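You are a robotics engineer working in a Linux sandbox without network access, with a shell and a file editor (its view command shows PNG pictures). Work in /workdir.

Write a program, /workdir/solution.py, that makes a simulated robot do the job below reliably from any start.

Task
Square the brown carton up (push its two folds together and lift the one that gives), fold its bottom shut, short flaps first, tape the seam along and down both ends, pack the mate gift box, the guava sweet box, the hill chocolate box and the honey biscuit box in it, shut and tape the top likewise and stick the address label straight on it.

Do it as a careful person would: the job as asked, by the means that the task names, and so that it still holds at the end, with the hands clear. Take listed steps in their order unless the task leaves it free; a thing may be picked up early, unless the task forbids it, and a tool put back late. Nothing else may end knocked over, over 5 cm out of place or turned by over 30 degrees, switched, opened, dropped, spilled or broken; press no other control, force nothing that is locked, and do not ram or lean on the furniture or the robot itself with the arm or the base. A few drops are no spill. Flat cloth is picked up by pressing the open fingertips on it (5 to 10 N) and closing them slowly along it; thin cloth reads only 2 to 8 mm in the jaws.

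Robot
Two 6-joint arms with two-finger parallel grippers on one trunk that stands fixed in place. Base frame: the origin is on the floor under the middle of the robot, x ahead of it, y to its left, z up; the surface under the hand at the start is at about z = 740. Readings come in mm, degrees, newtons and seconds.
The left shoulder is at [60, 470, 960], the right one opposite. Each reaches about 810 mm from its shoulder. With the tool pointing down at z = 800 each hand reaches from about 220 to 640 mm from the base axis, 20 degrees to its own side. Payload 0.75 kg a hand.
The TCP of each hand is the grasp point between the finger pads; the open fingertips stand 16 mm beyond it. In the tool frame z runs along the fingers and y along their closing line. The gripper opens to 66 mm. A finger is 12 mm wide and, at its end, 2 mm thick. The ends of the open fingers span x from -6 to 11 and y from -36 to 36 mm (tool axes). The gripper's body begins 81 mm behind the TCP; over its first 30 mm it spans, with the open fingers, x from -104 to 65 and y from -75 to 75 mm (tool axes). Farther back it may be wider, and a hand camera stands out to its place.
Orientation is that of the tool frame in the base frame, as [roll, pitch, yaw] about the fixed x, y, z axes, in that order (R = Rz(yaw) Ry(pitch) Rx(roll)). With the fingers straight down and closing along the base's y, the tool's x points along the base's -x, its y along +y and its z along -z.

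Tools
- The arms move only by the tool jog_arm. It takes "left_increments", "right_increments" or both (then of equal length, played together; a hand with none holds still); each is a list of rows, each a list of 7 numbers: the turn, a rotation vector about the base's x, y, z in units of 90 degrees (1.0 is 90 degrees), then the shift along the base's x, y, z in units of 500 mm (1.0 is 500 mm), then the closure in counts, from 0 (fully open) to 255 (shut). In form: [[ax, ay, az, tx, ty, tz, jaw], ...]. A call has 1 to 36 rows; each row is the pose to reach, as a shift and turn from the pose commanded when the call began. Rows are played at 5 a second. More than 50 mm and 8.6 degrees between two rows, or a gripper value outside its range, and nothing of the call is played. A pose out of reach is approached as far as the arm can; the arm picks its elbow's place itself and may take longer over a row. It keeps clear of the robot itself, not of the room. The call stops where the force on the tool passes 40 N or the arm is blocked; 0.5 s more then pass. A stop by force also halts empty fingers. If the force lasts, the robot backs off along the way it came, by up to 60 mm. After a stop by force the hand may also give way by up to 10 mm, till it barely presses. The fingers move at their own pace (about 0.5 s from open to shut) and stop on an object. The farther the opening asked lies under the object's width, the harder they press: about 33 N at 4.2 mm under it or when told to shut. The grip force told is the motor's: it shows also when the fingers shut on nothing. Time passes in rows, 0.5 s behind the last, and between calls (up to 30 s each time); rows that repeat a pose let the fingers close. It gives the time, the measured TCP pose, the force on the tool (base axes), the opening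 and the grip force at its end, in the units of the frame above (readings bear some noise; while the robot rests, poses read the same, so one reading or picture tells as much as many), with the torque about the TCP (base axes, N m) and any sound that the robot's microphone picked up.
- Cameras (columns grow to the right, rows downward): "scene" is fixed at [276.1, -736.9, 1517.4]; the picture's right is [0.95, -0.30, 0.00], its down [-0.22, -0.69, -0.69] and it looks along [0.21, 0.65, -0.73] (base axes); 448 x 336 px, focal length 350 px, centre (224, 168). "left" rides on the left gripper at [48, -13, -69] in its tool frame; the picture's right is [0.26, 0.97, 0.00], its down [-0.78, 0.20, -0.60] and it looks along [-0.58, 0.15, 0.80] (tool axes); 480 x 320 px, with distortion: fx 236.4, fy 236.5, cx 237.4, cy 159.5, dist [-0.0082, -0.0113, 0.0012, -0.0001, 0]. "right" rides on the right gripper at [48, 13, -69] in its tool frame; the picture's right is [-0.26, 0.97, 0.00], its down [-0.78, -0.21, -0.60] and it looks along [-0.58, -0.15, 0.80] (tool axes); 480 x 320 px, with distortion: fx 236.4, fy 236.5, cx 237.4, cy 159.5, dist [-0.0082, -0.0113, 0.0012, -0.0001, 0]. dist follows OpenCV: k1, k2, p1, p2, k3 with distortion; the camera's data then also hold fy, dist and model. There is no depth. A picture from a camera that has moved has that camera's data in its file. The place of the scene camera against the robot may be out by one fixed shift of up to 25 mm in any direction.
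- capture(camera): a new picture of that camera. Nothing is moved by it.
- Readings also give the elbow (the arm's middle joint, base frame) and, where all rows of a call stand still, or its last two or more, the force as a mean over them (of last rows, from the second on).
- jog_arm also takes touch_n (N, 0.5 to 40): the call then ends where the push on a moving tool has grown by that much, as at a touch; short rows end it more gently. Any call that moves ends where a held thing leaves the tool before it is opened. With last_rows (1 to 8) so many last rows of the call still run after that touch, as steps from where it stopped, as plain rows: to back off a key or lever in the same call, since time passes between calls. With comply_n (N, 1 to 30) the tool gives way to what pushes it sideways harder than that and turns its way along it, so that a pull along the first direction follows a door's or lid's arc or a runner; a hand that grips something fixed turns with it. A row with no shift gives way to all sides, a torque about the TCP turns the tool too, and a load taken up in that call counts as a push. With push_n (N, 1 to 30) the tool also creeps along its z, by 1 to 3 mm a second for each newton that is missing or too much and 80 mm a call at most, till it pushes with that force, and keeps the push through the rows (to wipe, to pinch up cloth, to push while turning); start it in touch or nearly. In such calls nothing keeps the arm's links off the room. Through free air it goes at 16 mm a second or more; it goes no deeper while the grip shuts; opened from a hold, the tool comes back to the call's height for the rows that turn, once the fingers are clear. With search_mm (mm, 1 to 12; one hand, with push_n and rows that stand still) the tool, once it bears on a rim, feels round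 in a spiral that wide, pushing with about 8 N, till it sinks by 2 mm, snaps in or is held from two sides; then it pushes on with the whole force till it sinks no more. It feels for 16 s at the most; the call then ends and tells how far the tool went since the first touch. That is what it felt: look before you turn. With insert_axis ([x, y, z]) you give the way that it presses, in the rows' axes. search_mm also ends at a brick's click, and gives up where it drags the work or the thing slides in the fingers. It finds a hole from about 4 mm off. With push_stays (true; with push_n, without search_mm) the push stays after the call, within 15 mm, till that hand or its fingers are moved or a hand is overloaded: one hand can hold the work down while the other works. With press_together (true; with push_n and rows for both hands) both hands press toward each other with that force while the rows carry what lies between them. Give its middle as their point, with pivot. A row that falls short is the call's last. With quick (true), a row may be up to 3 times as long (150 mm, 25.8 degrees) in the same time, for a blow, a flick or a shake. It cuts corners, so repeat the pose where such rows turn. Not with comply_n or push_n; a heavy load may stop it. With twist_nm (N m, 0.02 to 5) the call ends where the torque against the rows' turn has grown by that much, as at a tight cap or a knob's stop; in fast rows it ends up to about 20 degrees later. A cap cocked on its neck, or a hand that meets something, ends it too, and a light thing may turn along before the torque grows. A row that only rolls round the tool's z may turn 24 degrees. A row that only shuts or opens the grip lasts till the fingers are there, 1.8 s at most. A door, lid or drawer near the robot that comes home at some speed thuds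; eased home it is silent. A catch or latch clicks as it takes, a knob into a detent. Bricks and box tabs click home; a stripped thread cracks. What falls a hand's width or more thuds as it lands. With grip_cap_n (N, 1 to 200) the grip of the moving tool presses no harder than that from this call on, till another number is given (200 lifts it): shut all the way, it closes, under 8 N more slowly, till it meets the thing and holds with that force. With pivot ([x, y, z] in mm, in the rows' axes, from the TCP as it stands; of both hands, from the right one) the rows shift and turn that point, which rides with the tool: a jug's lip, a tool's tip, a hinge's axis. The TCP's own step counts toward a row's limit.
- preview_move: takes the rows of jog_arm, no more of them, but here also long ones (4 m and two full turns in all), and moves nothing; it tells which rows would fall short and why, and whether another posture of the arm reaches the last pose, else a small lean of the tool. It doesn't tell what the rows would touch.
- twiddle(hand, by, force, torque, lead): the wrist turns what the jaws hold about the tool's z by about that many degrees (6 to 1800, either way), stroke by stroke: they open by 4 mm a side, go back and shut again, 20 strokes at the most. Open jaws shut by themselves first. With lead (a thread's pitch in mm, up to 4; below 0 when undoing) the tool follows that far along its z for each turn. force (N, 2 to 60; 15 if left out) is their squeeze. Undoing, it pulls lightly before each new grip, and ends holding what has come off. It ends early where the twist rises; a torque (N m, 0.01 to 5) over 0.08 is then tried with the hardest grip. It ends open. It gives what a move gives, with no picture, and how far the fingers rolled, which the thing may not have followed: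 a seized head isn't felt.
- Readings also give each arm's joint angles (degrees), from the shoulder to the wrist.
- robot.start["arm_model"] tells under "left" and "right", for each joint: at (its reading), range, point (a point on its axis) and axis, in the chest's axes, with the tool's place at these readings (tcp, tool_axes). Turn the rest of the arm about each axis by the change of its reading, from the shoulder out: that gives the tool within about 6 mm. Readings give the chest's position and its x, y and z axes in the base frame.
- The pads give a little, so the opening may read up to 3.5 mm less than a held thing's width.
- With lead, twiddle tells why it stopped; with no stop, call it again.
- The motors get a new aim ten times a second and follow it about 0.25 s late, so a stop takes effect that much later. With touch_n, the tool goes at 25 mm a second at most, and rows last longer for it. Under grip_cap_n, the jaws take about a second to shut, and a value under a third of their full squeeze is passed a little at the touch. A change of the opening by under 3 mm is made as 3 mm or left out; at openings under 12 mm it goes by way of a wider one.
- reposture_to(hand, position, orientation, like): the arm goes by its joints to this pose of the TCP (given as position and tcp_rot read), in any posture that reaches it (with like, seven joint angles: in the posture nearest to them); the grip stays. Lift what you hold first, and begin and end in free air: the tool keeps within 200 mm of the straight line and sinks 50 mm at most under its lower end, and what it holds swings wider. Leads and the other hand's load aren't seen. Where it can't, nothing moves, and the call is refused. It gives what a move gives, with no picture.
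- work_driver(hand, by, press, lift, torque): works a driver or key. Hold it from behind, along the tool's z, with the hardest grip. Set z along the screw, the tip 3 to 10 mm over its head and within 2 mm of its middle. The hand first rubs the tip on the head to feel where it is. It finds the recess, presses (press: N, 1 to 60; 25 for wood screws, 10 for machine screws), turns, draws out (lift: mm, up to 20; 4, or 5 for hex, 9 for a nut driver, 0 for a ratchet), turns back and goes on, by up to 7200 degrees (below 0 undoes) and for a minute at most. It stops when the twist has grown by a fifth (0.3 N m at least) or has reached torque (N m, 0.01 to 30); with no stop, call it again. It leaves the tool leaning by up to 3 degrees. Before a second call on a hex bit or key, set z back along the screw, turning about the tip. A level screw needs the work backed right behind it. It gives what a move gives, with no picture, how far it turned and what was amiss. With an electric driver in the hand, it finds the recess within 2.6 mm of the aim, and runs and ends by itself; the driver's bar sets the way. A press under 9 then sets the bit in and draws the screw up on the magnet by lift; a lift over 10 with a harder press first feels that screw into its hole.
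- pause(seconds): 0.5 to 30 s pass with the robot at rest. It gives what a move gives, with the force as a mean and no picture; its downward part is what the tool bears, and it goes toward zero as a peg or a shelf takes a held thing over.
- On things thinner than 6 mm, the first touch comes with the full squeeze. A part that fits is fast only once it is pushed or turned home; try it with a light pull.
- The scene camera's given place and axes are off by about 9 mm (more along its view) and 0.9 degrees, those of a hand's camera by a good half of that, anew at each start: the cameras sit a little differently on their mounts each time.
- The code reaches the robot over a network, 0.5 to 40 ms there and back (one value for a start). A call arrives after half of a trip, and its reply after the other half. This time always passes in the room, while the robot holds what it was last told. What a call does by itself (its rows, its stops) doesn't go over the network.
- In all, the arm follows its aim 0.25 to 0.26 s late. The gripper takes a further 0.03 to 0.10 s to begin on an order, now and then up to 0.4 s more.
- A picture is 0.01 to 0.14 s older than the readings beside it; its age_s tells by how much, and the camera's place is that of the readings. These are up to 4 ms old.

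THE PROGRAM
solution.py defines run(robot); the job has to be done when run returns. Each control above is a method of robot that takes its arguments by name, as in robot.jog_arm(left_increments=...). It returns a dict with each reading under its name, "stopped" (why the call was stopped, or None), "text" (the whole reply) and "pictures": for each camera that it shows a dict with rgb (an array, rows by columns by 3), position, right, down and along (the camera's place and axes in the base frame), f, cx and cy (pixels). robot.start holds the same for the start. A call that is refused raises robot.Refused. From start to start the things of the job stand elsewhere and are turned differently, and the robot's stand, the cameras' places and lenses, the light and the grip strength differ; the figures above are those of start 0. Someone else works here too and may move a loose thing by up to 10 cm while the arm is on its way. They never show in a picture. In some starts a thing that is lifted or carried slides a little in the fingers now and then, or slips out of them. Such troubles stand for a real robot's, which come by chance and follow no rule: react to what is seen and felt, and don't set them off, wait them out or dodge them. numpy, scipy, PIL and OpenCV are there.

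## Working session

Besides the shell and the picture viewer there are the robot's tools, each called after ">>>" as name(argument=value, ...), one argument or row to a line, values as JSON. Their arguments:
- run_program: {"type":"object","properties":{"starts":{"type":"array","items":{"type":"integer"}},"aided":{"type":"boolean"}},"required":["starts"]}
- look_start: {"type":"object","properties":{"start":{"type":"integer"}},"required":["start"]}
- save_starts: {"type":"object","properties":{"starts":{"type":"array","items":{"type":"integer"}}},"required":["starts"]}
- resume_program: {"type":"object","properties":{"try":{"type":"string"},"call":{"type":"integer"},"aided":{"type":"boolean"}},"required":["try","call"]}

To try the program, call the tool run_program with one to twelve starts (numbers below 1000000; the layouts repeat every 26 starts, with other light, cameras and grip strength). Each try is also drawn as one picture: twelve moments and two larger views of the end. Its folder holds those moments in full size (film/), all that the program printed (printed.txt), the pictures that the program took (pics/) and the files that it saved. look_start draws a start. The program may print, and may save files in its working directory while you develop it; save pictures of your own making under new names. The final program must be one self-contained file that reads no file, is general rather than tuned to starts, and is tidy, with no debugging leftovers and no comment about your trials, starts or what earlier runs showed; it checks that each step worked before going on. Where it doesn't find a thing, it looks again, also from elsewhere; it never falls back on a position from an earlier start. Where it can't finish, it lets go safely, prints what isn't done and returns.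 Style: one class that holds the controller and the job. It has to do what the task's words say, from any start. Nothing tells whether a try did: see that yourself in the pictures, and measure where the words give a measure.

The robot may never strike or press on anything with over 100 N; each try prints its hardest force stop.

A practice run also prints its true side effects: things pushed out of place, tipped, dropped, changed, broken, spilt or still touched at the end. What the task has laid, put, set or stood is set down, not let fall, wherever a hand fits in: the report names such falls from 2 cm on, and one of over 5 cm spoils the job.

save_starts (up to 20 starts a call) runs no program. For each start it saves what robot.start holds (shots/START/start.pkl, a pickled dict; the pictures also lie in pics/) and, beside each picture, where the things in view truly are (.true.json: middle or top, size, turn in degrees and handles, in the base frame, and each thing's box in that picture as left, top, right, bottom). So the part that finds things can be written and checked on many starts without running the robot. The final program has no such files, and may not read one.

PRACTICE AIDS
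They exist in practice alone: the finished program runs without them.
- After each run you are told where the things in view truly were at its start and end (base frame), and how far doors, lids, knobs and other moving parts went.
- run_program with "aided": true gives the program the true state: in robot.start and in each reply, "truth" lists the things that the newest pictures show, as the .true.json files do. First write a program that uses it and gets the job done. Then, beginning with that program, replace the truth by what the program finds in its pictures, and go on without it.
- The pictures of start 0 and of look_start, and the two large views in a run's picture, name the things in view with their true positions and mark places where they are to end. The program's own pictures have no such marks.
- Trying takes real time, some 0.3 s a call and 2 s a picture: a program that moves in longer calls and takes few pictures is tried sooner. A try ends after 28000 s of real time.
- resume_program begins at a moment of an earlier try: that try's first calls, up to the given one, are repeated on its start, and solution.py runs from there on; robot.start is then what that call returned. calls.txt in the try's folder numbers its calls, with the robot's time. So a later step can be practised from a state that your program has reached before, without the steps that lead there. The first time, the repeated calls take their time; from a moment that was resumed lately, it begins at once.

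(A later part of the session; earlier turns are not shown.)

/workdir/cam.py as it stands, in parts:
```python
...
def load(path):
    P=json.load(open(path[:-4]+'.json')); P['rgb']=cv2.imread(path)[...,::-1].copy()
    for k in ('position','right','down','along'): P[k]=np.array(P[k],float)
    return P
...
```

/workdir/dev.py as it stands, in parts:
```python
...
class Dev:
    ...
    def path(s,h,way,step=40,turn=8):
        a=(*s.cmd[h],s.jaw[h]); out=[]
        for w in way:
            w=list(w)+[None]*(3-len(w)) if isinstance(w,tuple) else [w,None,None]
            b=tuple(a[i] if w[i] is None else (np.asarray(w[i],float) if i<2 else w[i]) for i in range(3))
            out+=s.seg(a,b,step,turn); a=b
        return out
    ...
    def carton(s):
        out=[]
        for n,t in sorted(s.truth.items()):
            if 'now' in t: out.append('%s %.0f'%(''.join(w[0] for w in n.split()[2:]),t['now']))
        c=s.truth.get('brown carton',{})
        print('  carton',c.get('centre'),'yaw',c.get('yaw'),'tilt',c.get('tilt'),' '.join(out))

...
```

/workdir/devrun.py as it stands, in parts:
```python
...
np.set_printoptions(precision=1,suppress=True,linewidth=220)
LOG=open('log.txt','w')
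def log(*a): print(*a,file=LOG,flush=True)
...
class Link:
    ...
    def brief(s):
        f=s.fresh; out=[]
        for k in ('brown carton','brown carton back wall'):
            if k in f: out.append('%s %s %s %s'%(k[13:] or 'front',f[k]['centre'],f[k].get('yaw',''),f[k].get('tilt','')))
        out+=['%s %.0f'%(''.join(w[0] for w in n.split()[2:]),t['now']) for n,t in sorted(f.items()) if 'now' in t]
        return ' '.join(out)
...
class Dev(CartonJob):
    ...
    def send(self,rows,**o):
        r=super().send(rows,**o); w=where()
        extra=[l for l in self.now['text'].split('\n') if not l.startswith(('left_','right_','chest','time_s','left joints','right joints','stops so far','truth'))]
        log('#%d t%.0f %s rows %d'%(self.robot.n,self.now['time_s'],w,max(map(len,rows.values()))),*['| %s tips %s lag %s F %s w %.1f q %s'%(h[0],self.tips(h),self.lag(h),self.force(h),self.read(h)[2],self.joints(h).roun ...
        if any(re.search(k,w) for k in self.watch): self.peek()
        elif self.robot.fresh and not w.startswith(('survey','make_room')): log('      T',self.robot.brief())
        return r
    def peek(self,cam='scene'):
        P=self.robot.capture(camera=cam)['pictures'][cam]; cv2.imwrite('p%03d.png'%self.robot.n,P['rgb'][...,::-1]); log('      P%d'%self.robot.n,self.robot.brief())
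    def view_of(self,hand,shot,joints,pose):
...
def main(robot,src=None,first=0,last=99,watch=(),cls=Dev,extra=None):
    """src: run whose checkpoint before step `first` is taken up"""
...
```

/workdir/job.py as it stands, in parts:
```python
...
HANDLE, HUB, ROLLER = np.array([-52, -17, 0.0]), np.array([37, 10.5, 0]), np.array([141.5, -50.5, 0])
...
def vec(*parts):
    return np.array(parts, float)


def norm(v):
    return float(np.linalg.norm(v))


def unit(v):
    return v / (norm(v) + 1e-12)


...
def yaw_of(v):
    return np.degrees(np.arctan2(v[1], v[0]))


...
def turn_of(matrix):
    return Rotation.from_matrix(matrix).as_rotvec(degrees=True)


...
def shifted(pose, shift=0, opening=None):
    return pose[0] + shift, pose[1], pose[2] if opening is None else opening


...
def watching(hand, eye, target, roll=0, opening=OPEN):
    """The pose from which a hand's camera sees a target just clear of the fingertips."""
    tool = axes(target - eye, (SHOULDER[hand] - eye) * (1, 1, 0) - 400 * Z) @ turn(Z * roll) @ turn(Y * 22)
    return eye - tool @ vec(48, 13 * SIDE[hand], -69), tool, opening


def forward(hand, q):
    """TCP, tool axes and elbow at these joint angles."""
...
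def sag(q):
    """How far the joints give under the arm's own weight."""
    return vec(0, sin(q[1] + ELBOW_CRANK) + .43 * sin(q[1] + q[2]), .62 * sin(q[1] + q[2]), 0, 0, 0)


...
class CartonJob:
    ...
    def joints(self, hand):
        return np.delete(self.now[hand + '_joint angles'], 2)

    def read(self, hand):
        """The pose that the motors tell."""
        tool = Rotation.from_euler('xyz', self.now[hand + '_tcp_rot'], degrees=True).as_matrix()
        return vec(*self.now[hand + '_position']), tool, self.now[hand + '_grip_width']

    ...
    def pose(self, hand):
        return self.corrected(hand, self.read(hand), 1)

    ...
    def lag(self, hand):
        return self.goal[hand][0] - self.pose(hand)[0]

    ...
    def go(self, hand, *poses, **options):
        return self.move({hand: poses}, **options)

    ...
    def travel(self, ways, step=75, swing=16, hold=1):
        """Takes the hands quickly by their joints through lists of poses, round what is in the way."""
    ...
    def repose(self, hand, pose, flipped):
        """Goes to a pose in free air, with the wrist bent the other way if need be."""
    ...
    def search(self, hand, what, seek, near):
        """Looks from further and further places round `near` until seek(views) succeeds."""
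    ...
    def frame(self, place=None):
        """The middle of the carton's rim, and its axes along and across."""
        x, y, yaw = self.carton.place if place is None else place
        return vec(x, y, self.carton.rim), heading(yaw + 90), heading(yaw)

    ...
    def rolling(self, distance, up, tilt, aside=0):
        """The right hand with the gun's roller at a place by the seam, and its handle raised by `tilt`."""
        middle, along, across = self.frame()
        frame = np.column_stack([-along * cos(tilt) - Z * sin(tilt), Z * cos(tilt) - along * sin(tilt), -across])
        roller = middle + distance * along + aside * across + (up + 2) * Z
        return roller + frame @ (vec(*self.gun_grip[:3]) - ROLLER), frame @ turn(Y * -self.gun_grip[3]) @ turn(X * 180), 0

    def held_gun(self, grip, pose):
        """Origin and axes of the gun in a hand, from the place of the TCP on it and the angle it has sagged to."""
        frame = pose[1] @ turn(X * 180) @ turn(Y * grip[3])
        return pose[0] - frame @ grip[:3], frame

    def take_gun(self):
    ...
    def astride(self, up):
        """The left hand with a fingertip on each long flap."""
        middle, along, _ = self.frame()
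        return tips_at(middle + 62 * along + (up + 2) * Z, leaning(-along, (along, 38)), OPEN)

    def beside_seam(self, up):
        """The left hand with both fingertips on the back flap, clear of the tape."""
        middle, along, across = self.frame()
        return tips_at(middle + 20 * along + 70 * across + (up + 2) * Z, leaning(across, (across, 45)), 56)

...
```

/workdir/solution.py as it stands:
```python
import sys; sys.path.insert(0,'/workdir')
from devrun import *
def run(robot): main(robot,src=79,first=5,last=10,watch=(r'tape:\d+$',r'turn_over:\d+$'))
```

```bash
cd /workdir; ls runs/05[3-9]_start13/*.png runs/06[01]_start13/*.png | sed 's/runs\///;s/_start13\//:/;s/.png//' | tr '\n' ' '; ls runs/061_start13/pics; python3 - <<'E'
import cv2,pickle,numpy as np
ims=[]
for f,box in (('runs/084_start0/v132.pkl',None),('runs/084_start0/v133.pkl',None)):
    v=pickle.load(open(f,'rb')); ims.append(cv2.resize(v['shot']['rgb'][...,::-1],None,fx=2,fy=2,interpolation=cv2.INTER_CUBIC))
import glob
for f in ('runs/061_start13/pics/',):
    L=sorted(glob.glob(f+'*right.png')); print(L)
    for g in L[-2:]: ims.append(cv2.resize(cv2.imread(g),None,fx=2,fy=2,interpolation=cv2.INTER_CUBIC))
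cv2.imwrite('view/a.png',np.vstack([np.hstack(ims[:2]),np.hstack(ims[2:4])]))
E
```

```text
053:a0 053:a1 053:a2 053:a3 053:film 054:a0 054:a1 054:a2 054:a3 054:a4 054:a5 054:film 055:a0 055:a1 055:a2 055:a3 055:a4 055:a5 055:film 056:a0 056:a1 056:a2 056:a3 056:a4 056:film 057:a0 057:a1 057:a2 057:a3 057:a4 057:a5 057:b0 057:b1 057:b2 057:film 058:a0 058:a1 058:a2 058:b42 058:b52 058:b62 058:c0 058:film 059:a0 059:a1 059:a2 059:a3 059:a4 059:a5 059:film 060:a0 060:b0 060:b1 060:b2 060:b3 060:b4 060:b5 060:c0 060:film 061:c0 061:c1 061:c2 061:film 211_scene.json
211_scene.png
213_right.json
213_right.png
215_right.json
215_right.png
217_right.json
217_right.png
219_right.json
219_right.png
221_right.json
221_right.png
223_right.json
223_right.png
226_right.json
226_right.png
228_right.json
228_right.png
232_left.json
232_left.png
235_left.json
235_left.png
242_right.json
242_right.png
244_right.json
244_right.png
['runs/061_start13/pics/213_right.png', 'runs/061_start13/pics/215_right.png', 'runs/061_start13/pics/217_right.png', 'runs/061_start13/pics/219_right.png', 'runs/061_start13/pics/221_right.png', 'runs/061_start13/pics/223_right.png', 'runs/061_start13/pics/226_right.png', 'runs/061_start13/pics/228_right.png', 'runs/061_start13/pics/242_right.png', 'runs/061_start13/pics/244_right.png']
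```

View /workdir/view/a.png

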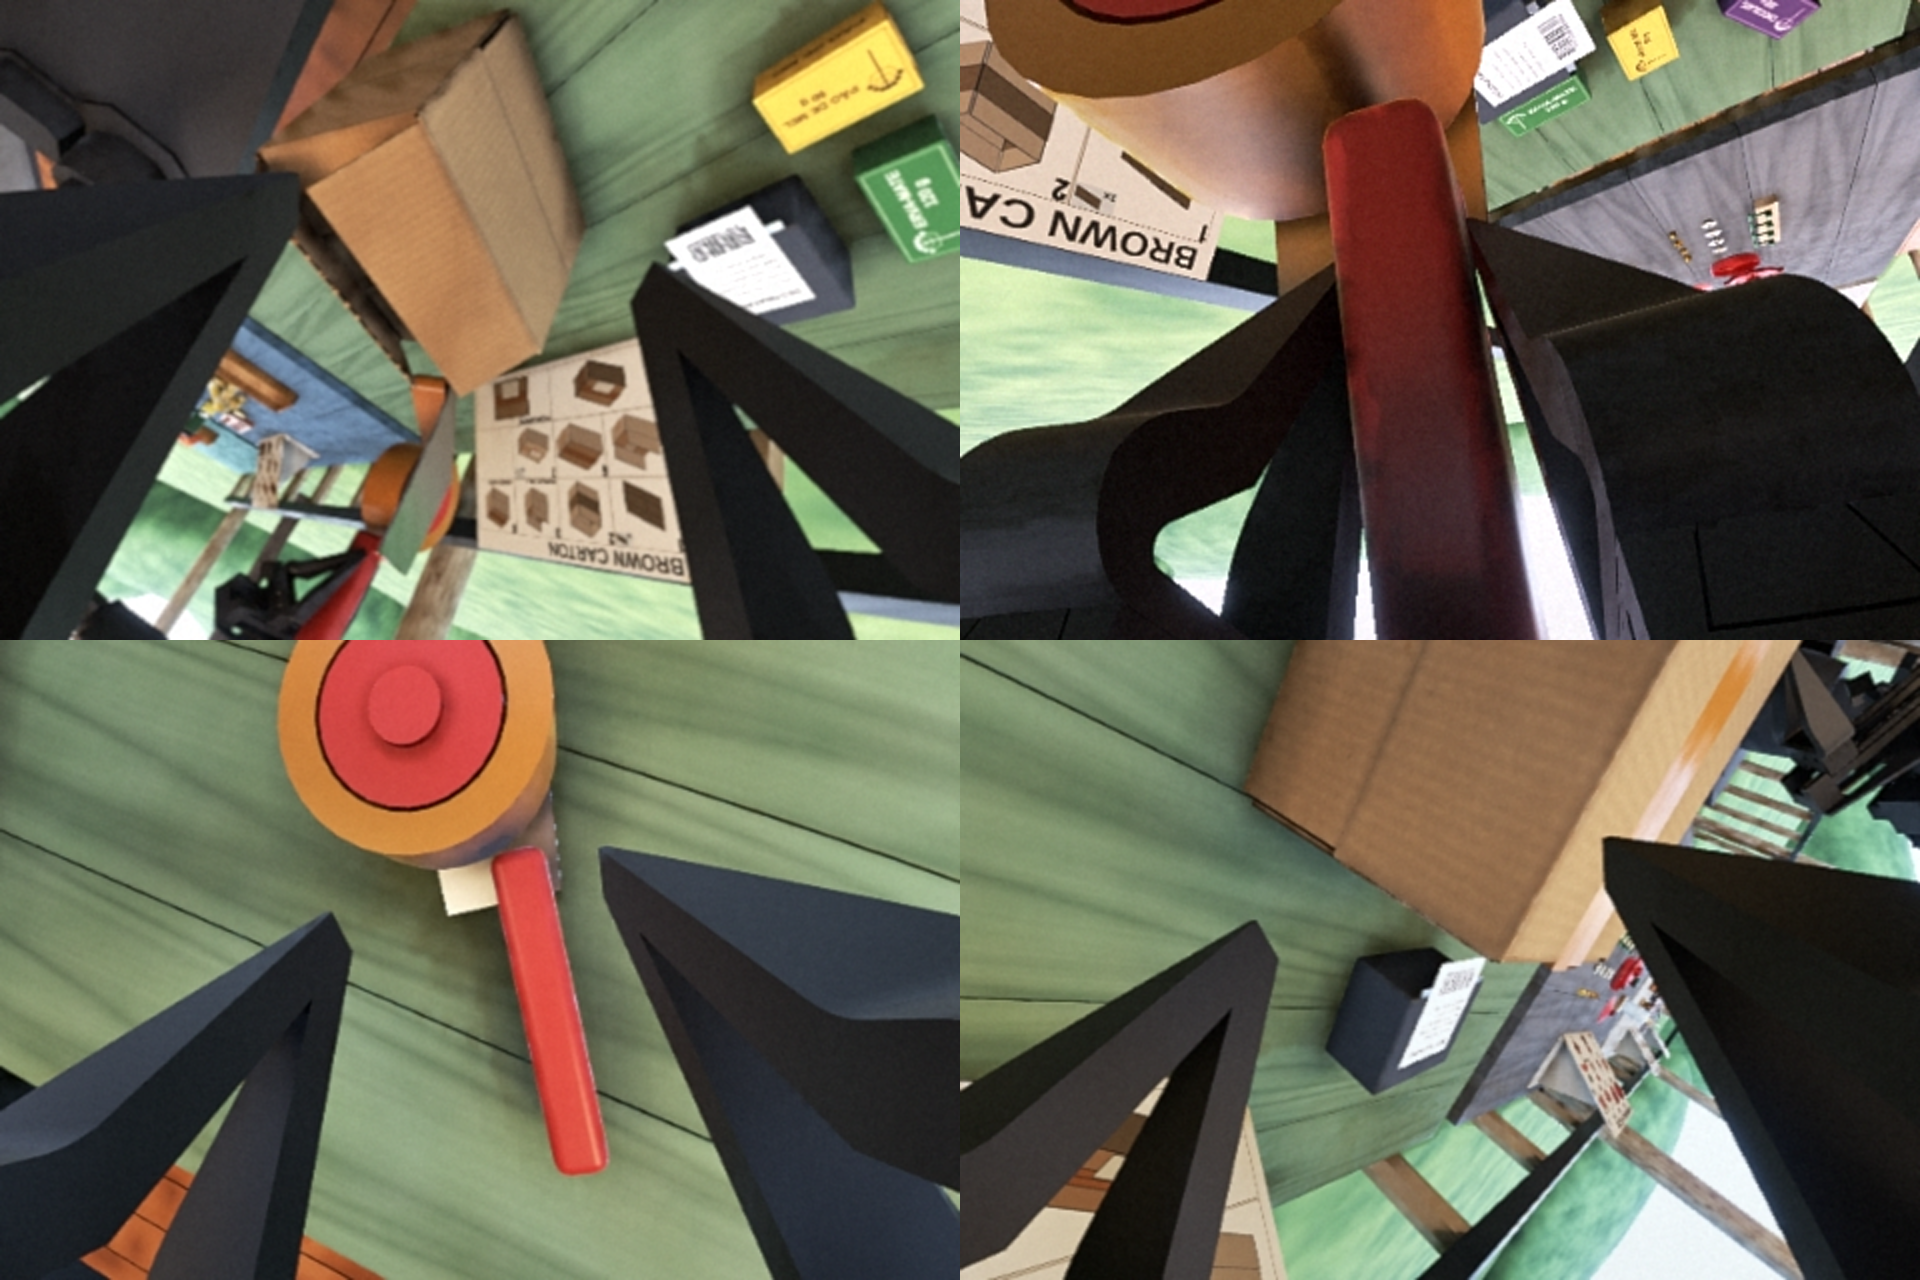

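```bash
cd /workdir; python3 - <<'E'
import cv2,numpy as np
N=['053:a0','053:a1','053:a2','053:a3','054:a0','054:a1','055:a0','057:a5','057:b0','059:a0','059:a1','059:a2','059:a4','060:c0','061:c0','061:c1']
ims=[]
for n in N:
    r,k=n.split(':'); i=cv2.resize(cv2.imread(f'runs/{r}_start13/{k}.png'),(480,320)); cv2.putText(i,n,(3,14),cv2.FONT_HERSHEY_SIMPLEX,0.5,(0,255,255),1); ims.append(i)
cv2.imwrite('view/a.png',np.vstack([np.hstack(ims[k:k+4]) for k in range(0,16,4)]))
E
```

```text
(no output)
```

View /workdir/view/a.png

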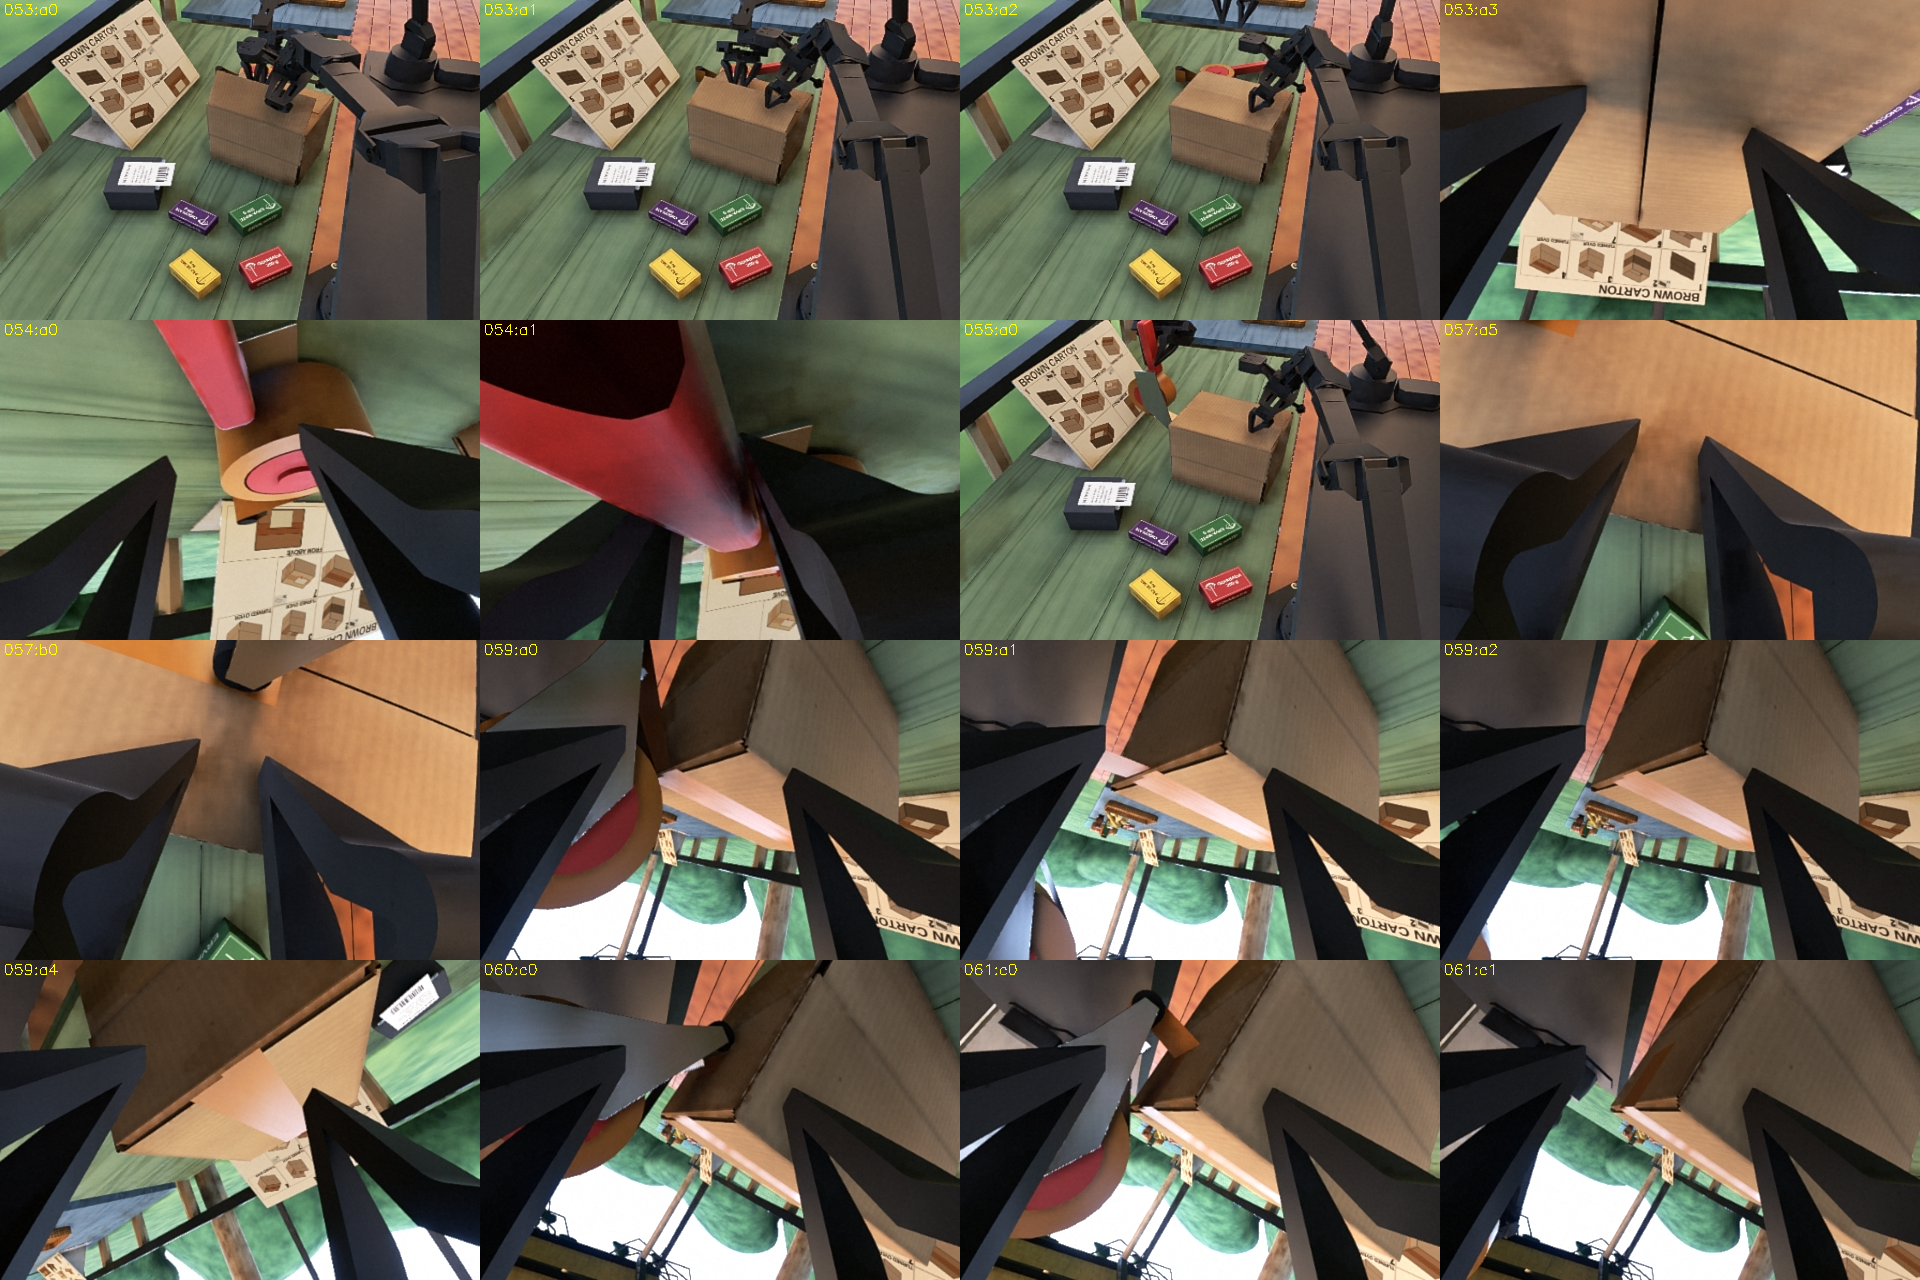

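```bash
cd /workdir; ls runs/084_start0/film; python3 - <<'E'
import cv2,numpy as np,glob
L=['runs/084_start0/p179.png','runs/084_start0/p182.png','runs/084_start0/p185.png']+sorted(glob.glob('runs/084_start0/film/*'))[-5:-2]
ims=[]
for f in L:
    i=cv2.resize(cv2.imread(f),(640,480),interpolation=cv2.INTER_CUBIC); cv2.putText(i,f.split('/')[-1],(3,14),cv2.FONT_HERSHEY_SIMPLEX,0.5,(0,255,255),1); ims.append(i)
cv2.imwrite('view/a.png',np.vstack([np.hstack(ims[k:k+3]) for k in range(0,6,3)]))
E
for r in 062 063 064; do echo == $r; cat runs/${r}_*/solution.py | cut -c1-240;  grep -v "^ *T\|^$" runs/${r}_*/printed.txt | cut -c1-150 | tail -32; done
```

```text
00_119s.png
01_140s.png
02_157s.png
03_181s.png
04_190s.png
05_196s.png
06_204s.png
07_207s.png
08_211s.png
09_234s.png
10_246s.png
11_258s.png
== 062
import sys; sys.path.insert(0,'/workdir')
from dev import *
def run(robot):
    d=Dev(robot,(61,192)); d.lax=1
    d.state('start',pic='a0')
    c,n=A(355,-97,850),Rz(77)@X
    if 'dry' not in os.getcwd():
        c,l,n=standing(d); n=np.cross(l,Z); c=c+850*Z
    print(c,n)
    d.go('right',d.c('right')+Z*100,quiet=True)
    for h in SIDE:
        p,R,_=sq(h,c+Z*60,n,0,25,60); d.repost(h,p,R)
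    d.both(*[[sq(h,c,n,0,25,30)] for h in SIDE],step=20,hold=1); d.state('near',pic='a1')
    d.both(*[[sq(h,c,n,0,25,-18)] for h in SIDE],step=8,hold=2); d.state('sq',pic='a2')
    c=A(375,-60,0); n=Rz(85)@X
    for k,(z,phi,tau) in enumerate(((950,0,12),(950,-45,0),(950,-90,0),(950,-135,0),(950,-180,-12),(830,-180,-22),(812,-180,-22))):
        d.both(*[[sq(h,c+Z*z,n,phi,tau,-18)] for h in SIDE],step=15,turn=5,hold=2); d.state('%d'%phi,pic='a%d'%(k+3))
    d.both(*[[sq(h,c+Z*812,n,180,-22,30)] for h in SIDE],step=10); d.state('free',pic='b0')
#195 repost l p [370.2 118.1 912.4] e [-2.3 -0.8 -4.4] [ 0.6 -0.2 -0.5] F [ 0.9 -1.6  1.7] w 66.0 q [ 30  18 122 100  48  44]
#196 repost r p [ 401.4 -209.5  909.3] e [-4.1 -3.1 -7.5] [-1.2  1.3 -0.2] F [-5.  -1.1  1.9] w 50.8 q [ 13  22 116  76  67  49]
#197  l p [373.   95.4 848.2] e [-2.6  6.3 -8.6] [1.  1.2 0.5] F [-4.1  3.8  2.8] w 66.0 q [ 34  29 119 110  48  34]
#197  r p [ 398.4 -180.1  850.2] e [-4.  -3.5 -6.6] [-0.7  1.3 -0.1] F [-3.9 -1.4  2.9] w 65.8 q [ 17  31 115  84  63  39]
#198 near back [378.0, 42.0, 876.0] None None bbf 90 btf 0 bw 89 fbf 90 lbf 90 lw 91 rbf 93 rtf 0
#199  l p [390.2  67.  837.1] e [  9.8  25.7 -19.7] [2.7 1.1 2.2] F [-7.9 21.4  2.4] w 66.0 q [ 37  33 113 112  43  37]
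#199  r p [ 409.4 -156.7  844.3] e [ 11.8 -27.9 -12.5] [-1.9  0.4 -2.2] F [ -4.4 -19.1   2.6] w 65.8 q [ 21  33 112  87  59  41]
#200 sq back [382.0, 38.0, 876.0] None None bbf 90 btf 0 bw 89 fbf 90 lbf 90 lw 91 rbf 93 rtf 0 rw 91
#201  l p [402.   53.3 917.4] e [ 19.4  27.  -35.9] [3.6 2.1 3.3] F [-0.1 16.6 -8.5] w 66.0 q [ 33  31 105 101  58  48]
#201  r p [ 384.1 -168.3  941.2] e [ 16.7 -22.  -12.1] [-1.3  1.2 -3.3] F [  3.4 -15.9  -0.9] w 65.5 q [ 20  16 128 106  63  36]
#202 0 back [386.0, 22.0, 889.0] None None bbf 90 btf 0 bw 89 fbf 90 lbf 90 ltf -0 lw 91 rbf 93
#203  l p [407.9  53.6 938.4] e [ 25.3  26.9 -11.6] [1.4 1.7 3.9] F [-4.  18.6  3.2] w 65.8 q [ 32  35 105 114  70  -7]
#203  r p [ 381.1 -167.   941.6] e [ 13.7 -20.3  -8.4] [-0.6  1.9 -3.5] F [ -5.2 -17.4   2.7] w 65.8 q [ 20  23 130 115  77 -19]
#204 -45 back [404.0, 25.0, 920.0] None None bbf 90 btf 0 bw 89 fbf 90 rbf 93 rtf 0 rw 91
#205  l p [410.2  54.2 936.8] e [ 27.6  27.5 -13.2] [1.4 1.9 4.2] F [-3.2 19.7  1.1] w 65.5 q [ 32  35 105 114  70 -52]
#205  r p [ 382.  -167.4  942.1] e [ 14.6 -20.7  -7.9] [-0.6  1.9 -3.5] F [ -4.2 -18.1   1.4] w 65.8 q [ 20  23 129 115  77 -64]
#206 -90 back [412.0, 26.0, 931.0] None None bbf 90 btf 0 bw 89 fbf 90 rbf 91 rtf 0 rw 91
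#207  l p [411.   55.1 935.6] e [ 28.4  28.4 -14.4] [1.7 2.1 4.2] F [-0.3 18.6 -0.1] w 65.5 q [ 31  35 105 113  70 -97]
#207  r p [ 380.9 -167.2  941.8] e [ 13.5 -20.5  -8.2] [-0.7  1.6 -3.1] F [ -3.9 -19.1   1.7] w 66.0 q [  20   23  129  115   77 -109]
#208 -135 front [398.0, -145.0, 944.0] 178.0 89 bbf 90 btf 0 bw 89 fbf 90 ftf 0 ltf 1 rtf 0 rw 91
#209  l p [410.7  56.5 923.8] e [ 28.1  30.2 -29.5] [2.9 2.7 4.3] F [ 5.2 13.3 -6.2] w 65.8 q [  32   31  104  101   58 -131]
#209  r p [ 373.3 -161.   937.7] e [  5.9 -14.7 -15.6] [-1.3  1.9 -1.6] F [ -0.6 -12.8  -3.2] w 66.0 q [  22   17  128  105   63 -144]
#210 -180 front [383.0, -140.0, 946.0] 176.0 95 bbf 90 btf 0 bw 89 fbf 90 ftf 0 lw 91 rbf 90 rtf 0 rw 91
#211  l p [401.8  53.  821.1] e [ 19.3  27.5 -14.9] [1.9 1.  3.1] F [-3.  16.7  3.9] w 66.0 q [  34   42  102  101   52 -140]
#211  r p [ 372.7 -164.4  825.5] e [  5.2 -18.9 -10.5] [-1.6  1.  -2.2] F [ -5.1 -15.2   3.3] w 65.8 q [  23   31  127  109   57 -157]
#212 -180 front [375.0, -145.0, 793.0] 174.0 90 bbf 90 btf 1 bw 89 fbf 90 ftf 1 ltf 1 lw 91 rtf -0 rw 91
#213  l p [401.   52.6 806.3] e [ 18.5  27.1 -11.7] [2.  1.  2.9] F [-4.7 19.4  9.6] w 66.0 q [  34   44  102  102   53 -142]
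#213  r p [ 371.5 -164.9  806. ] e [  4.  -19.4 -12. ] [-2.1  1.2 -2. ] F [ -4.6 -15.7   3.9] w 65.8 q [  23   35  126  110   58 -160]
#214 -180 front [374.0, -146.0, 792.0] 174.0 90 bbf 90 btf 1 bw 89 fbf 90 ftf 1 ltf 1 lw 91 rtf -0 rw 91
#215  l p [381.   69.3 808.9] e [-5.7 -4.  -9.1] [ 0.6  1.2 -0.4] F [ 4.5 -4.5  0.2] w 66.0 q [  33   42  106  101   57 -145]
#215  r p [ 359.5 -193.1  807.4] e [ -3.8   0.2 -10.6] [-0.8  1.4 -0.1] F [ 3.4  2.4 -6.2] w 65.8 q [  18   34  130  106   62 -162]
#216 free front [373.0, -148.0, 792.0] 174.0 90 bbf 90 btf 1 bw 89 fbf 90 ftf 1 ltf 1 lw 91 rtf -0 rw 91
== 063
import sys; sys.path.insert(0,'/workdir')
from dev import *
def run(robot):
    d=Dev(robot,(62,216)); d.lax=1
    h='left'
    d.both(*[[d.c(h)+A(0,-SIDE[h]*30,150)] for h in SIDE],quiet=True)
    L=A(613,115,815)
    d.repost(h,*d.lookpose(h,A(480,200,920),L)); d.cap(h,'a0')
    d.jgo(h,*d.lookpose(h,A(540,270,850),L+A(-30,0,0)),quiet=True); d.cap(h,'a1')
    d.jgo(h,*d.lookpose(h,A(560,150,960),L+A(-10,0,0)),quiet=True); d.cap(h,'a2')
    print(d.truth['address label'],d.truth['label feeder'])
#218 repost l p [550.9 174.  883.9] e [ -3.9   6.4 -11.8] [0.9 1.3 0.1] F [-3.9  4.6  0.3] w 66.0 q [31 28 92  2 23 -4]
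  UNREACHABLE left [608.6 130.2 893. ] None
  File "<frozen runpy>", line 203, in _run_module_as_main
  File "<frozen runpy>", line 88, in _run_code
  File "solution.py", line 10, in run
    d.jgo(h,*d.lookpose(h,A(560,150,960),L+A(-10,0,0)),quiet=True); d.cap(h,'a2')
    ~~~~~^^^^^^^^^^^^^^^^^^^^^^^^^^^^^^^^^^^^^^^^^^^^^^^^^^^^^^^^^
  File "/workdir/dev.py", line 96, in jgo
    rows=s.jpath(h,np.asarray(p,float),R,jaw,flip); rows+=[rows[-1]]*hold
  File "/workdir/dev.py", line 92, in jpath
    P=[fk(h,q0+(q1-q0)*k/n) for k in range(0,n+1)]
                ~~^~~
== 064
import sys; sys.path.insert(0,'/workdir')
from dev import *
def run(robot):
    d=Dev(robot,(61,192)); d.lax=1
    h='left'
    L=A(613,115,815)
    def lab(L,yaw,tau=20,back=0,dz=0,j=255,off=50):
        f=Rz(yaw)@X; g=np.cross(Z,f); a=Rz(yaw-off)@X; t=np.radians(tau)
        R=frame(a*np.cos(t)-Z*np.sin(t),x=np.cross(a,Z))
        return L-45*f+18*g+Z*dz-a*back-R@A(0,0,16),R,j
    def st(t):
        d.cap(h,t); d.show(h,t); print('    ',d.truth.get('address label'))
    d.go(h,d.c(h)+A(0,60,60),quiet=True)
    d.repost(h,*lab(L,14,back=60,dz=40)[:2],flip=True); d.go(h,lab(L,14,back=45,j=130),quiet=True); d.settle({h:lab(L,14,back=45)[:2]},n=2); st('a0')
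    d.go(h,d.c(h)+Rz(-36)@X*45,step=10,quiet=True); d.settle({h:lab(L,14)[:2]},n=1); st('a1')
    d.grip(h,255,n=4,quiet=True); st('a2')
    f=Rz(14)@X; c0=d.c(h)
    for k,(b,z) in enumerate(((10,20),(20,50),(40,90),(80,160))):
        d.go(h,c0-f*b+Z*z,step=8,hold=1,quiet=True); st('b%d'%k); d.cap('scene','c%d'%k)
#194 repost l p [501.8 164.7 855.4] e [-2.5 -1.  -5.1] [ 0.7  0.3 -0.1] F [ 0.7 -1.4  2.1] w 66.0 q [ 34  31 120  -3 -40  91]
#198 a0 l p [516.5 157.  816.8] e [ -8.2   2.4 -20.9] [ 1.4  2.2 -0.1] F [-1.7 -0.3 -4.4] w 32.0 q [ 34  39 115  -3 -44  91]
     {'name': 'address label', 'centre': [613.0, 115.0, 815.0], 'size': [76.0, 114.0, 0.0], 'yaw': -76.0, 'tilt': 0, 'foot_top_z': [814.0, 816.0]}
#201 a1 l p [554.5 130.9 822.1] e [-3.7  3.5 -9.7] [ 0.8  0.9 -0.1] F [-2.5  1.6  2.9] w 32.0 q [ 34  43 104  -3 -37  92]
     {'name': 'address label', 'centre': [613.0, 115.0, 815.0], 'size': [76.0, 114.0, 0.0], 'yaw': -76.0, 'tilt': 0, 'foot_top_z': [814.0, 816.0]}
#203 a2 l p [556.  130.2 824.8] e [-2.2  2.8 -7. ] [0.3 0.7 0.3] F [-3.7  3.1  4.4] w 1.6 q [ 34  43 104  -3 -38  92]
     {'name': 'address label', 'centre': [614.0, 114.0, 821.0], 'size': [76.0, 114.0, 0.0], 'yaw': -75.0, 'tilt': 15, 'foot_top_z': [810.0, 832.0]}
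#205 b0 l p [548.3 130.6 834.4] e [ -0.2   5.7 -17.4] [0.8 1.5 0.7] F [ 5.7 -2.5 -3.8] w 0.0 q [ 35  40 106  -1 -36  91]
     {'name': 'address label', 'centre': [607.0, 117.0, 824.0], 'size': [76.0, 114.0, 0.0], 'yaw': -75.0, 'tilt': 17, 'foot_top_z': [815.0, 834.0]}
#208 b1 l p [538.2 127.6 861. ] e [ -0.6   5.1 -20.8] [1.  1.9 0.6] F [ 5.5 -2.3 -4.8] w 0.0 q [ 36  35 108   0 -33  90]
     {'name': 'address label', 'centre': [595.0, 118.0, 838.0], 'size': [76.0, 114.0, 0.0], 'yaw': -75.0, 'tilt': 23, 'foot_top_z': [815.0, 861.0]}
#211 b2 l p [519.8 121.7 903. ] e [  0.4   4.  -18.8] [1.  1.7 0.5] F [ 6.1 -2.7 -5.4] w 0.0 q [ 38  28 111   5 -29  87]
     {'name': 'address label', 'centre': [572.0, 114.0, 871.0], 'size': [76.0, 114.0, 0.0], 'yaw': -74.0, 'tilt': 32, 'foot_top_z': [838.0, 904.0]}
#214 b3 l p [481.4 109.9 974.9] e [  0.9   1.9 -16.9] [1.  1.6 0.5] F [ 5.6 -3.6 -4. ] w 0.0 q [ 43  15 114  21 -20  73]
     {'name': 'address label', 'centre': [534.0, 104.0, 944.0], 'size': [76.0, 114.0, 0.0], 'yaw': -74.0, 'tilt': 32, 'foot_top_z': [911.0, 977.0]}
```

View /workdir/view/a.png

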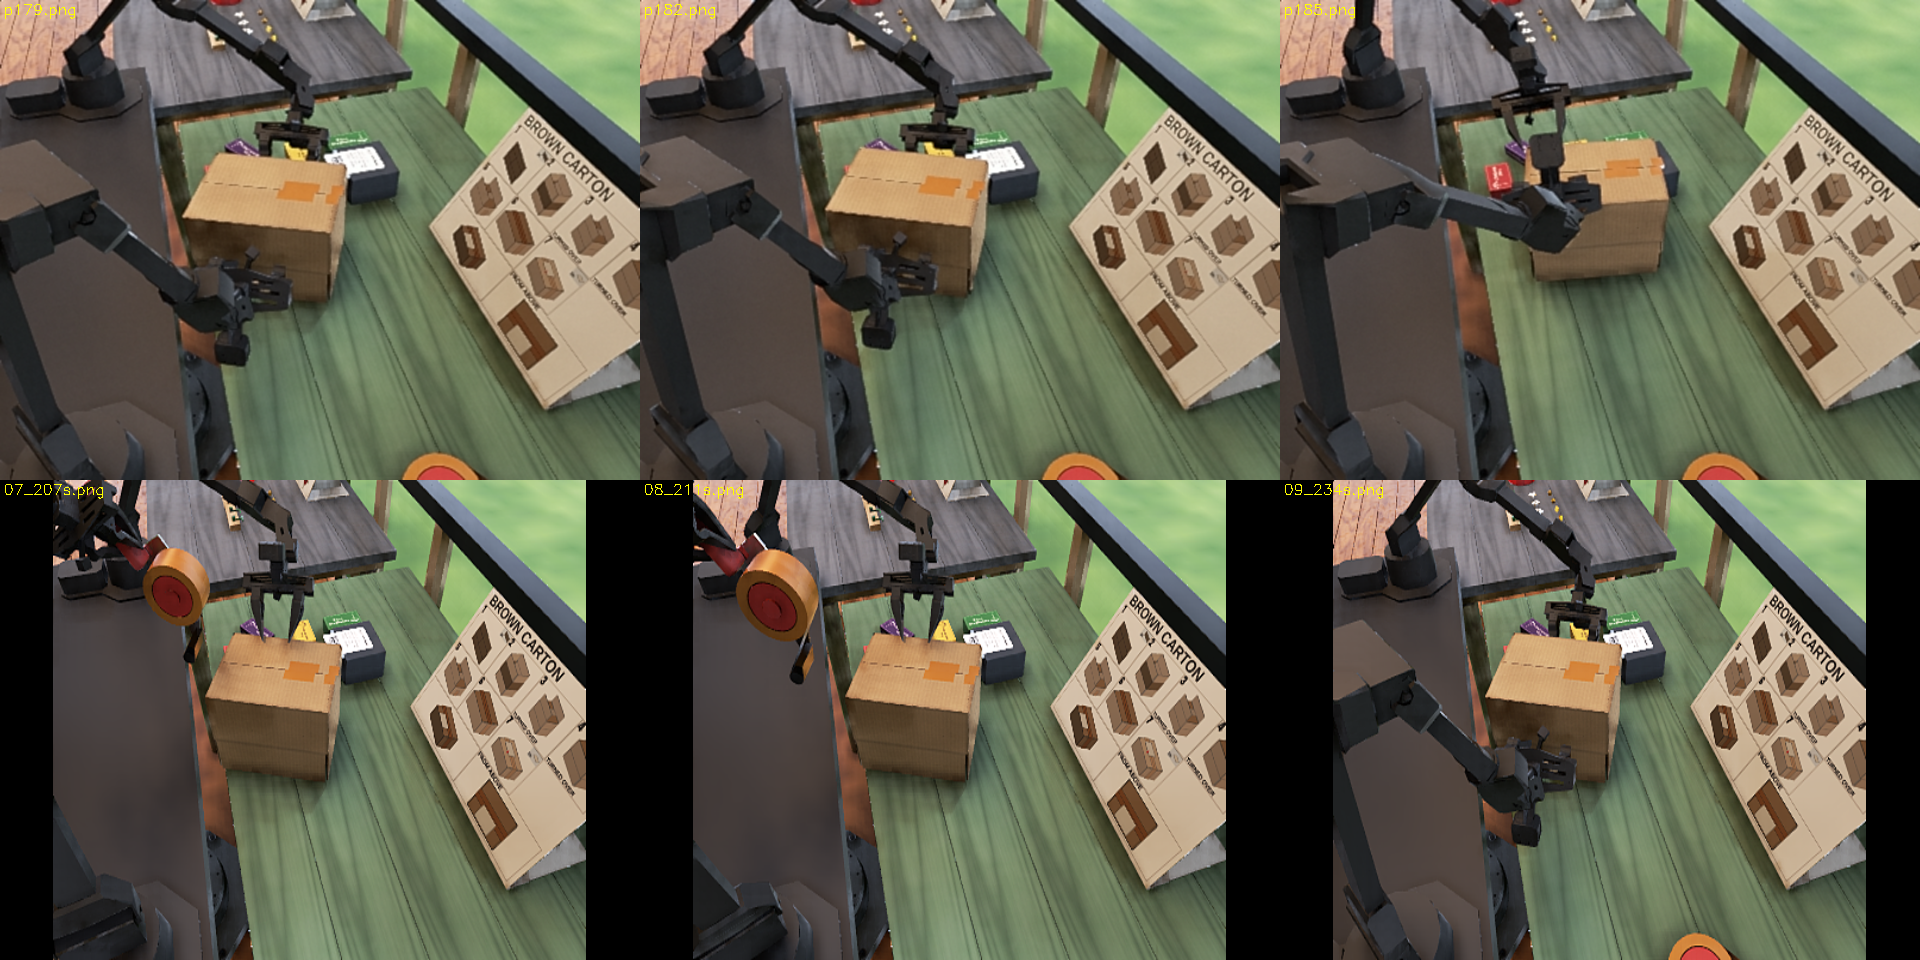

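```bash
cd /workdir; cat > stiff.py <<'E'
import re,glob,sys
from job import *
np.set_printoptions(precision=2,suppress=True,linewidth=200)
rows=[]
N=r'\[([^\]]*)\]'
for f in glob.glob('runs/0[0-7]*/printed.txt'):
    for l in open(f):
        m=re.search(r' ([lr]) p '+N+' e '+N+' '+N+' F '+N+r' w (\S+) q '+N,l)
        if m:
            v=[np.array(m.group(k).split(),float) for k in (2,3,4,5,7)]
            if len(v[4])==6: rows.append((LEFT if m.group(1)=='l' else RIGHT,*v,float(m.group(6))))
print(len(rows))
def jac(h,q):
    p,R,_=forward(h,q); return np.array([np.r_[(forward(h,q+d*.01)[0]-p)/.01,turn_of(forward(h,q+d*.01)[1]@R.T)/.01] for d in np.eye(6)]).T
D,T=[],[]
for h,p,e,er,F,q,w in rows:
    if abs(q[4])<20 or norm(F)>40 or norm(F)<12 or norm(e)>70: continue
    J=jac(h,q); dq=np.linalg.solve(J,np.r_[e,er])-sag(q); R=forward(h,q)[1]
    M=np.cross(R[:,2]*16,F)
    tau=(J[:3].T@F*57.3+J[3:].T@M)/1000
    D.append(dq);T.append(tau)
D,T=np.array(D),np.array(T); print(len(D))
for i in range(6):
    c=(D[:,i]@T[:,i])/(T[:,i]@T[:,i]+1e-9)
    for _ in range(10):
        w=1/(1+((D[:,i]-c*T[:,i])/.4)**2); c=(w*D[:,i]@T[:,i])/(w*T[:,i]@T[:,i]+1e-9)
    print(i,'deg/Nm %.3f'%c,'Nm/rad %.0f'%(57.3/c),'res %.2f'%np.median(abs(D[:,i]-c*T[:,i])),'spread %.2f'%np.median(abs(D[:,i])))
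E
python3 stiff.py
```

```text
456
131
0 deg/Nm 0.698 Nm/rad 82 res 0.61 spread 2.33
1 deg/Nm 0.451 Nm/rad 127 res 0.67 spread 1.60
2 deg/Nm 0.276 Nm/rad 207 res 0.46 spread 0.86
3 deg/Nm 0.422 Nm/rad 136 res 0.79 spread 0.90
4 deg/Nm 0.084 Nm/rad 680 res 0.57 spread 0.59
5 deg/Nm -0.001 Nm/rad -56106 res 0.70 spread 0.70
```

```bash
cd /workdir; python3 - <<'E'
p='devrun.py'; s=open(p).read()
s=s.replace("""        elif self.robot.fresh and not w.startswith(('survey','make_room')): log('      T',self.robot.brief())
""","""        elif self.robot.fresh and not w.startswith(('survey','make_room')): log('      T',self.robot.brief(),self.gunlog())
        for h in rows: pickle.dump((h,self.robot.n,self.command[h],self.joints(h),self.now[h+'_force'],self.now[h+'_moment'],r),REC); REC.flush()
""")
s=s.replace("log('      P%d'%self.robot.n,self.robot.brief())","""log('      P%d'%self.robot.n,self.robot.brief(),self.gunlog())
    def gunlog(self):
        T=self.robot.truth; g=self.robot.fresh.get('red tape gun')
        if not g or not len(self.load[RIGHT]) or self.gun_grip is None or self.carton is None: return ''
        gy=self.held_gun(self.gun_grip,self.pose(RIGHT))[1][:,1]; gc=vec(*g['centre'])
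        for _ in range(4): gx=unit(gc-vec(*g['handles'][0])-17*gy); gy=unit(gy-gx*(gx@gy))
        _,a,b=self.frame(); c=(vec(*T['brown carton']['centre'])+vec(*T['brown carton back wall']['centre']))/2; c[2]=self.carton.rim+2
        B=np.array([a,b,Z]); o,F=self.held_gun(self.gun_grip,self.pose(RIGHT)); tilt=lambda x:yaw_of((-x@a,-x[2]))
        return 'roller %s tilt %.0f read %s %.0f'%(B@(gc+141.5*gx-50.5*gy-c),tilt(gx),B@(o+F@ROLLER-c),tilt(F[:,0]))""")
s=s.replace("LOG=open('log.txt','w')","LOG=open('log.txt','w'); REC=open('rec.pkl','wb')")
open(p,'w').write(s)
E
cat > solution.py <<'E'
import sys; sys.path.insert(0,'/workdir')
from devrun import *
class T(Dev):
    def tape(self):
        R=lambda *w,**k: self.go(RIGHT,*(self.rolling(*a) for a in w),**k)
        self.take_gun()
        self.travel({RIGHT: [self.rolling(-175, 30, 86, -60)]}, step=50, swing=10)
        self.travel({LEFT: [self.astride(75)]})
        self.go(LEFT, self.astride(40), self.astride(-12), step=15)
        R((-160,-10,86),(-158,-45,86)); self.peek()
        R((-122,-45,86),step=10,hold=1)
        R((-122,-20,85),step=10); R((-121,4,82),step=10); self.peek()
        R((-114,13,74),step=10,swing=4); R((-100,11,66),step=10,swing=4); R((-70,8,58),step=10,swing=4); self.peek()
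        self.go(RIGHT, shifted(self.goal[RIGHT], -self.lag(RIGHT) * (.7, .7, 0)))
        self.go(LEFT, self.astride(15), shifted(self.astride(40), 40 * self.frame()[2]), self.beside_seam(35), swing=8)
        self.go(LEFT, self.beside_seam(-12), step=12)
        R((-30,7,54),(40,6,48),step=14,swing=4); R((115,6,38),step=14,swing=4); self.peek()
        for a in (135,6,33),(138,4,32),(122,0,32),(112,-4,32),(112,-24,32),(112,-42,32): R(a,step=7,swing=4)
        self.peek()
        for a in (112,-42,42),(125,-42,50),(140,-42,54),(152,-40,56),(165,-30,58),(175,0,58),(175,60,58): R(a,step=7,swing=4)
        R((175,70,58,-100))
        self.go(LEFT,self.beside_seam(60))
        m,a,b=self.frame()
        self.repose(LEFT,watching(LEFT,m+230*a+130*b+60*Z,m+122*a-30*Z),False); self.peek('left')
        self.repose(LEFT,watching(LEFT,m-200*a+190*b+90*Z,m-122*a-30*Z),False); self.peek('left')
        self.travel({LEFT:[self.beside_seam(45)]}); self.go(LEFT,self.beside_seam(-12),step=12)
        log('A: pressed, tilt rising')
        R((-100,70,45,-40),(-100,35,45,-40)); R((-100,6,45,-40),(-70,6,45,-40),step=12)
        for k,t in enumerate((55,62,69,76,83,90)): R((-60+12*k,6,t,-40),step=7,swing=4)
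        self.peek()
        log('B: floating')
        R((20,6,50,-40),step=10,swing=6)
        for k in range(6): R((32+12*k,28,50,-40),step=7,swing=4)
        self.peek()
def run(robot): main(robot,src=84,first=8,last=8,cls=T)
E
```

```text
(no output)
```

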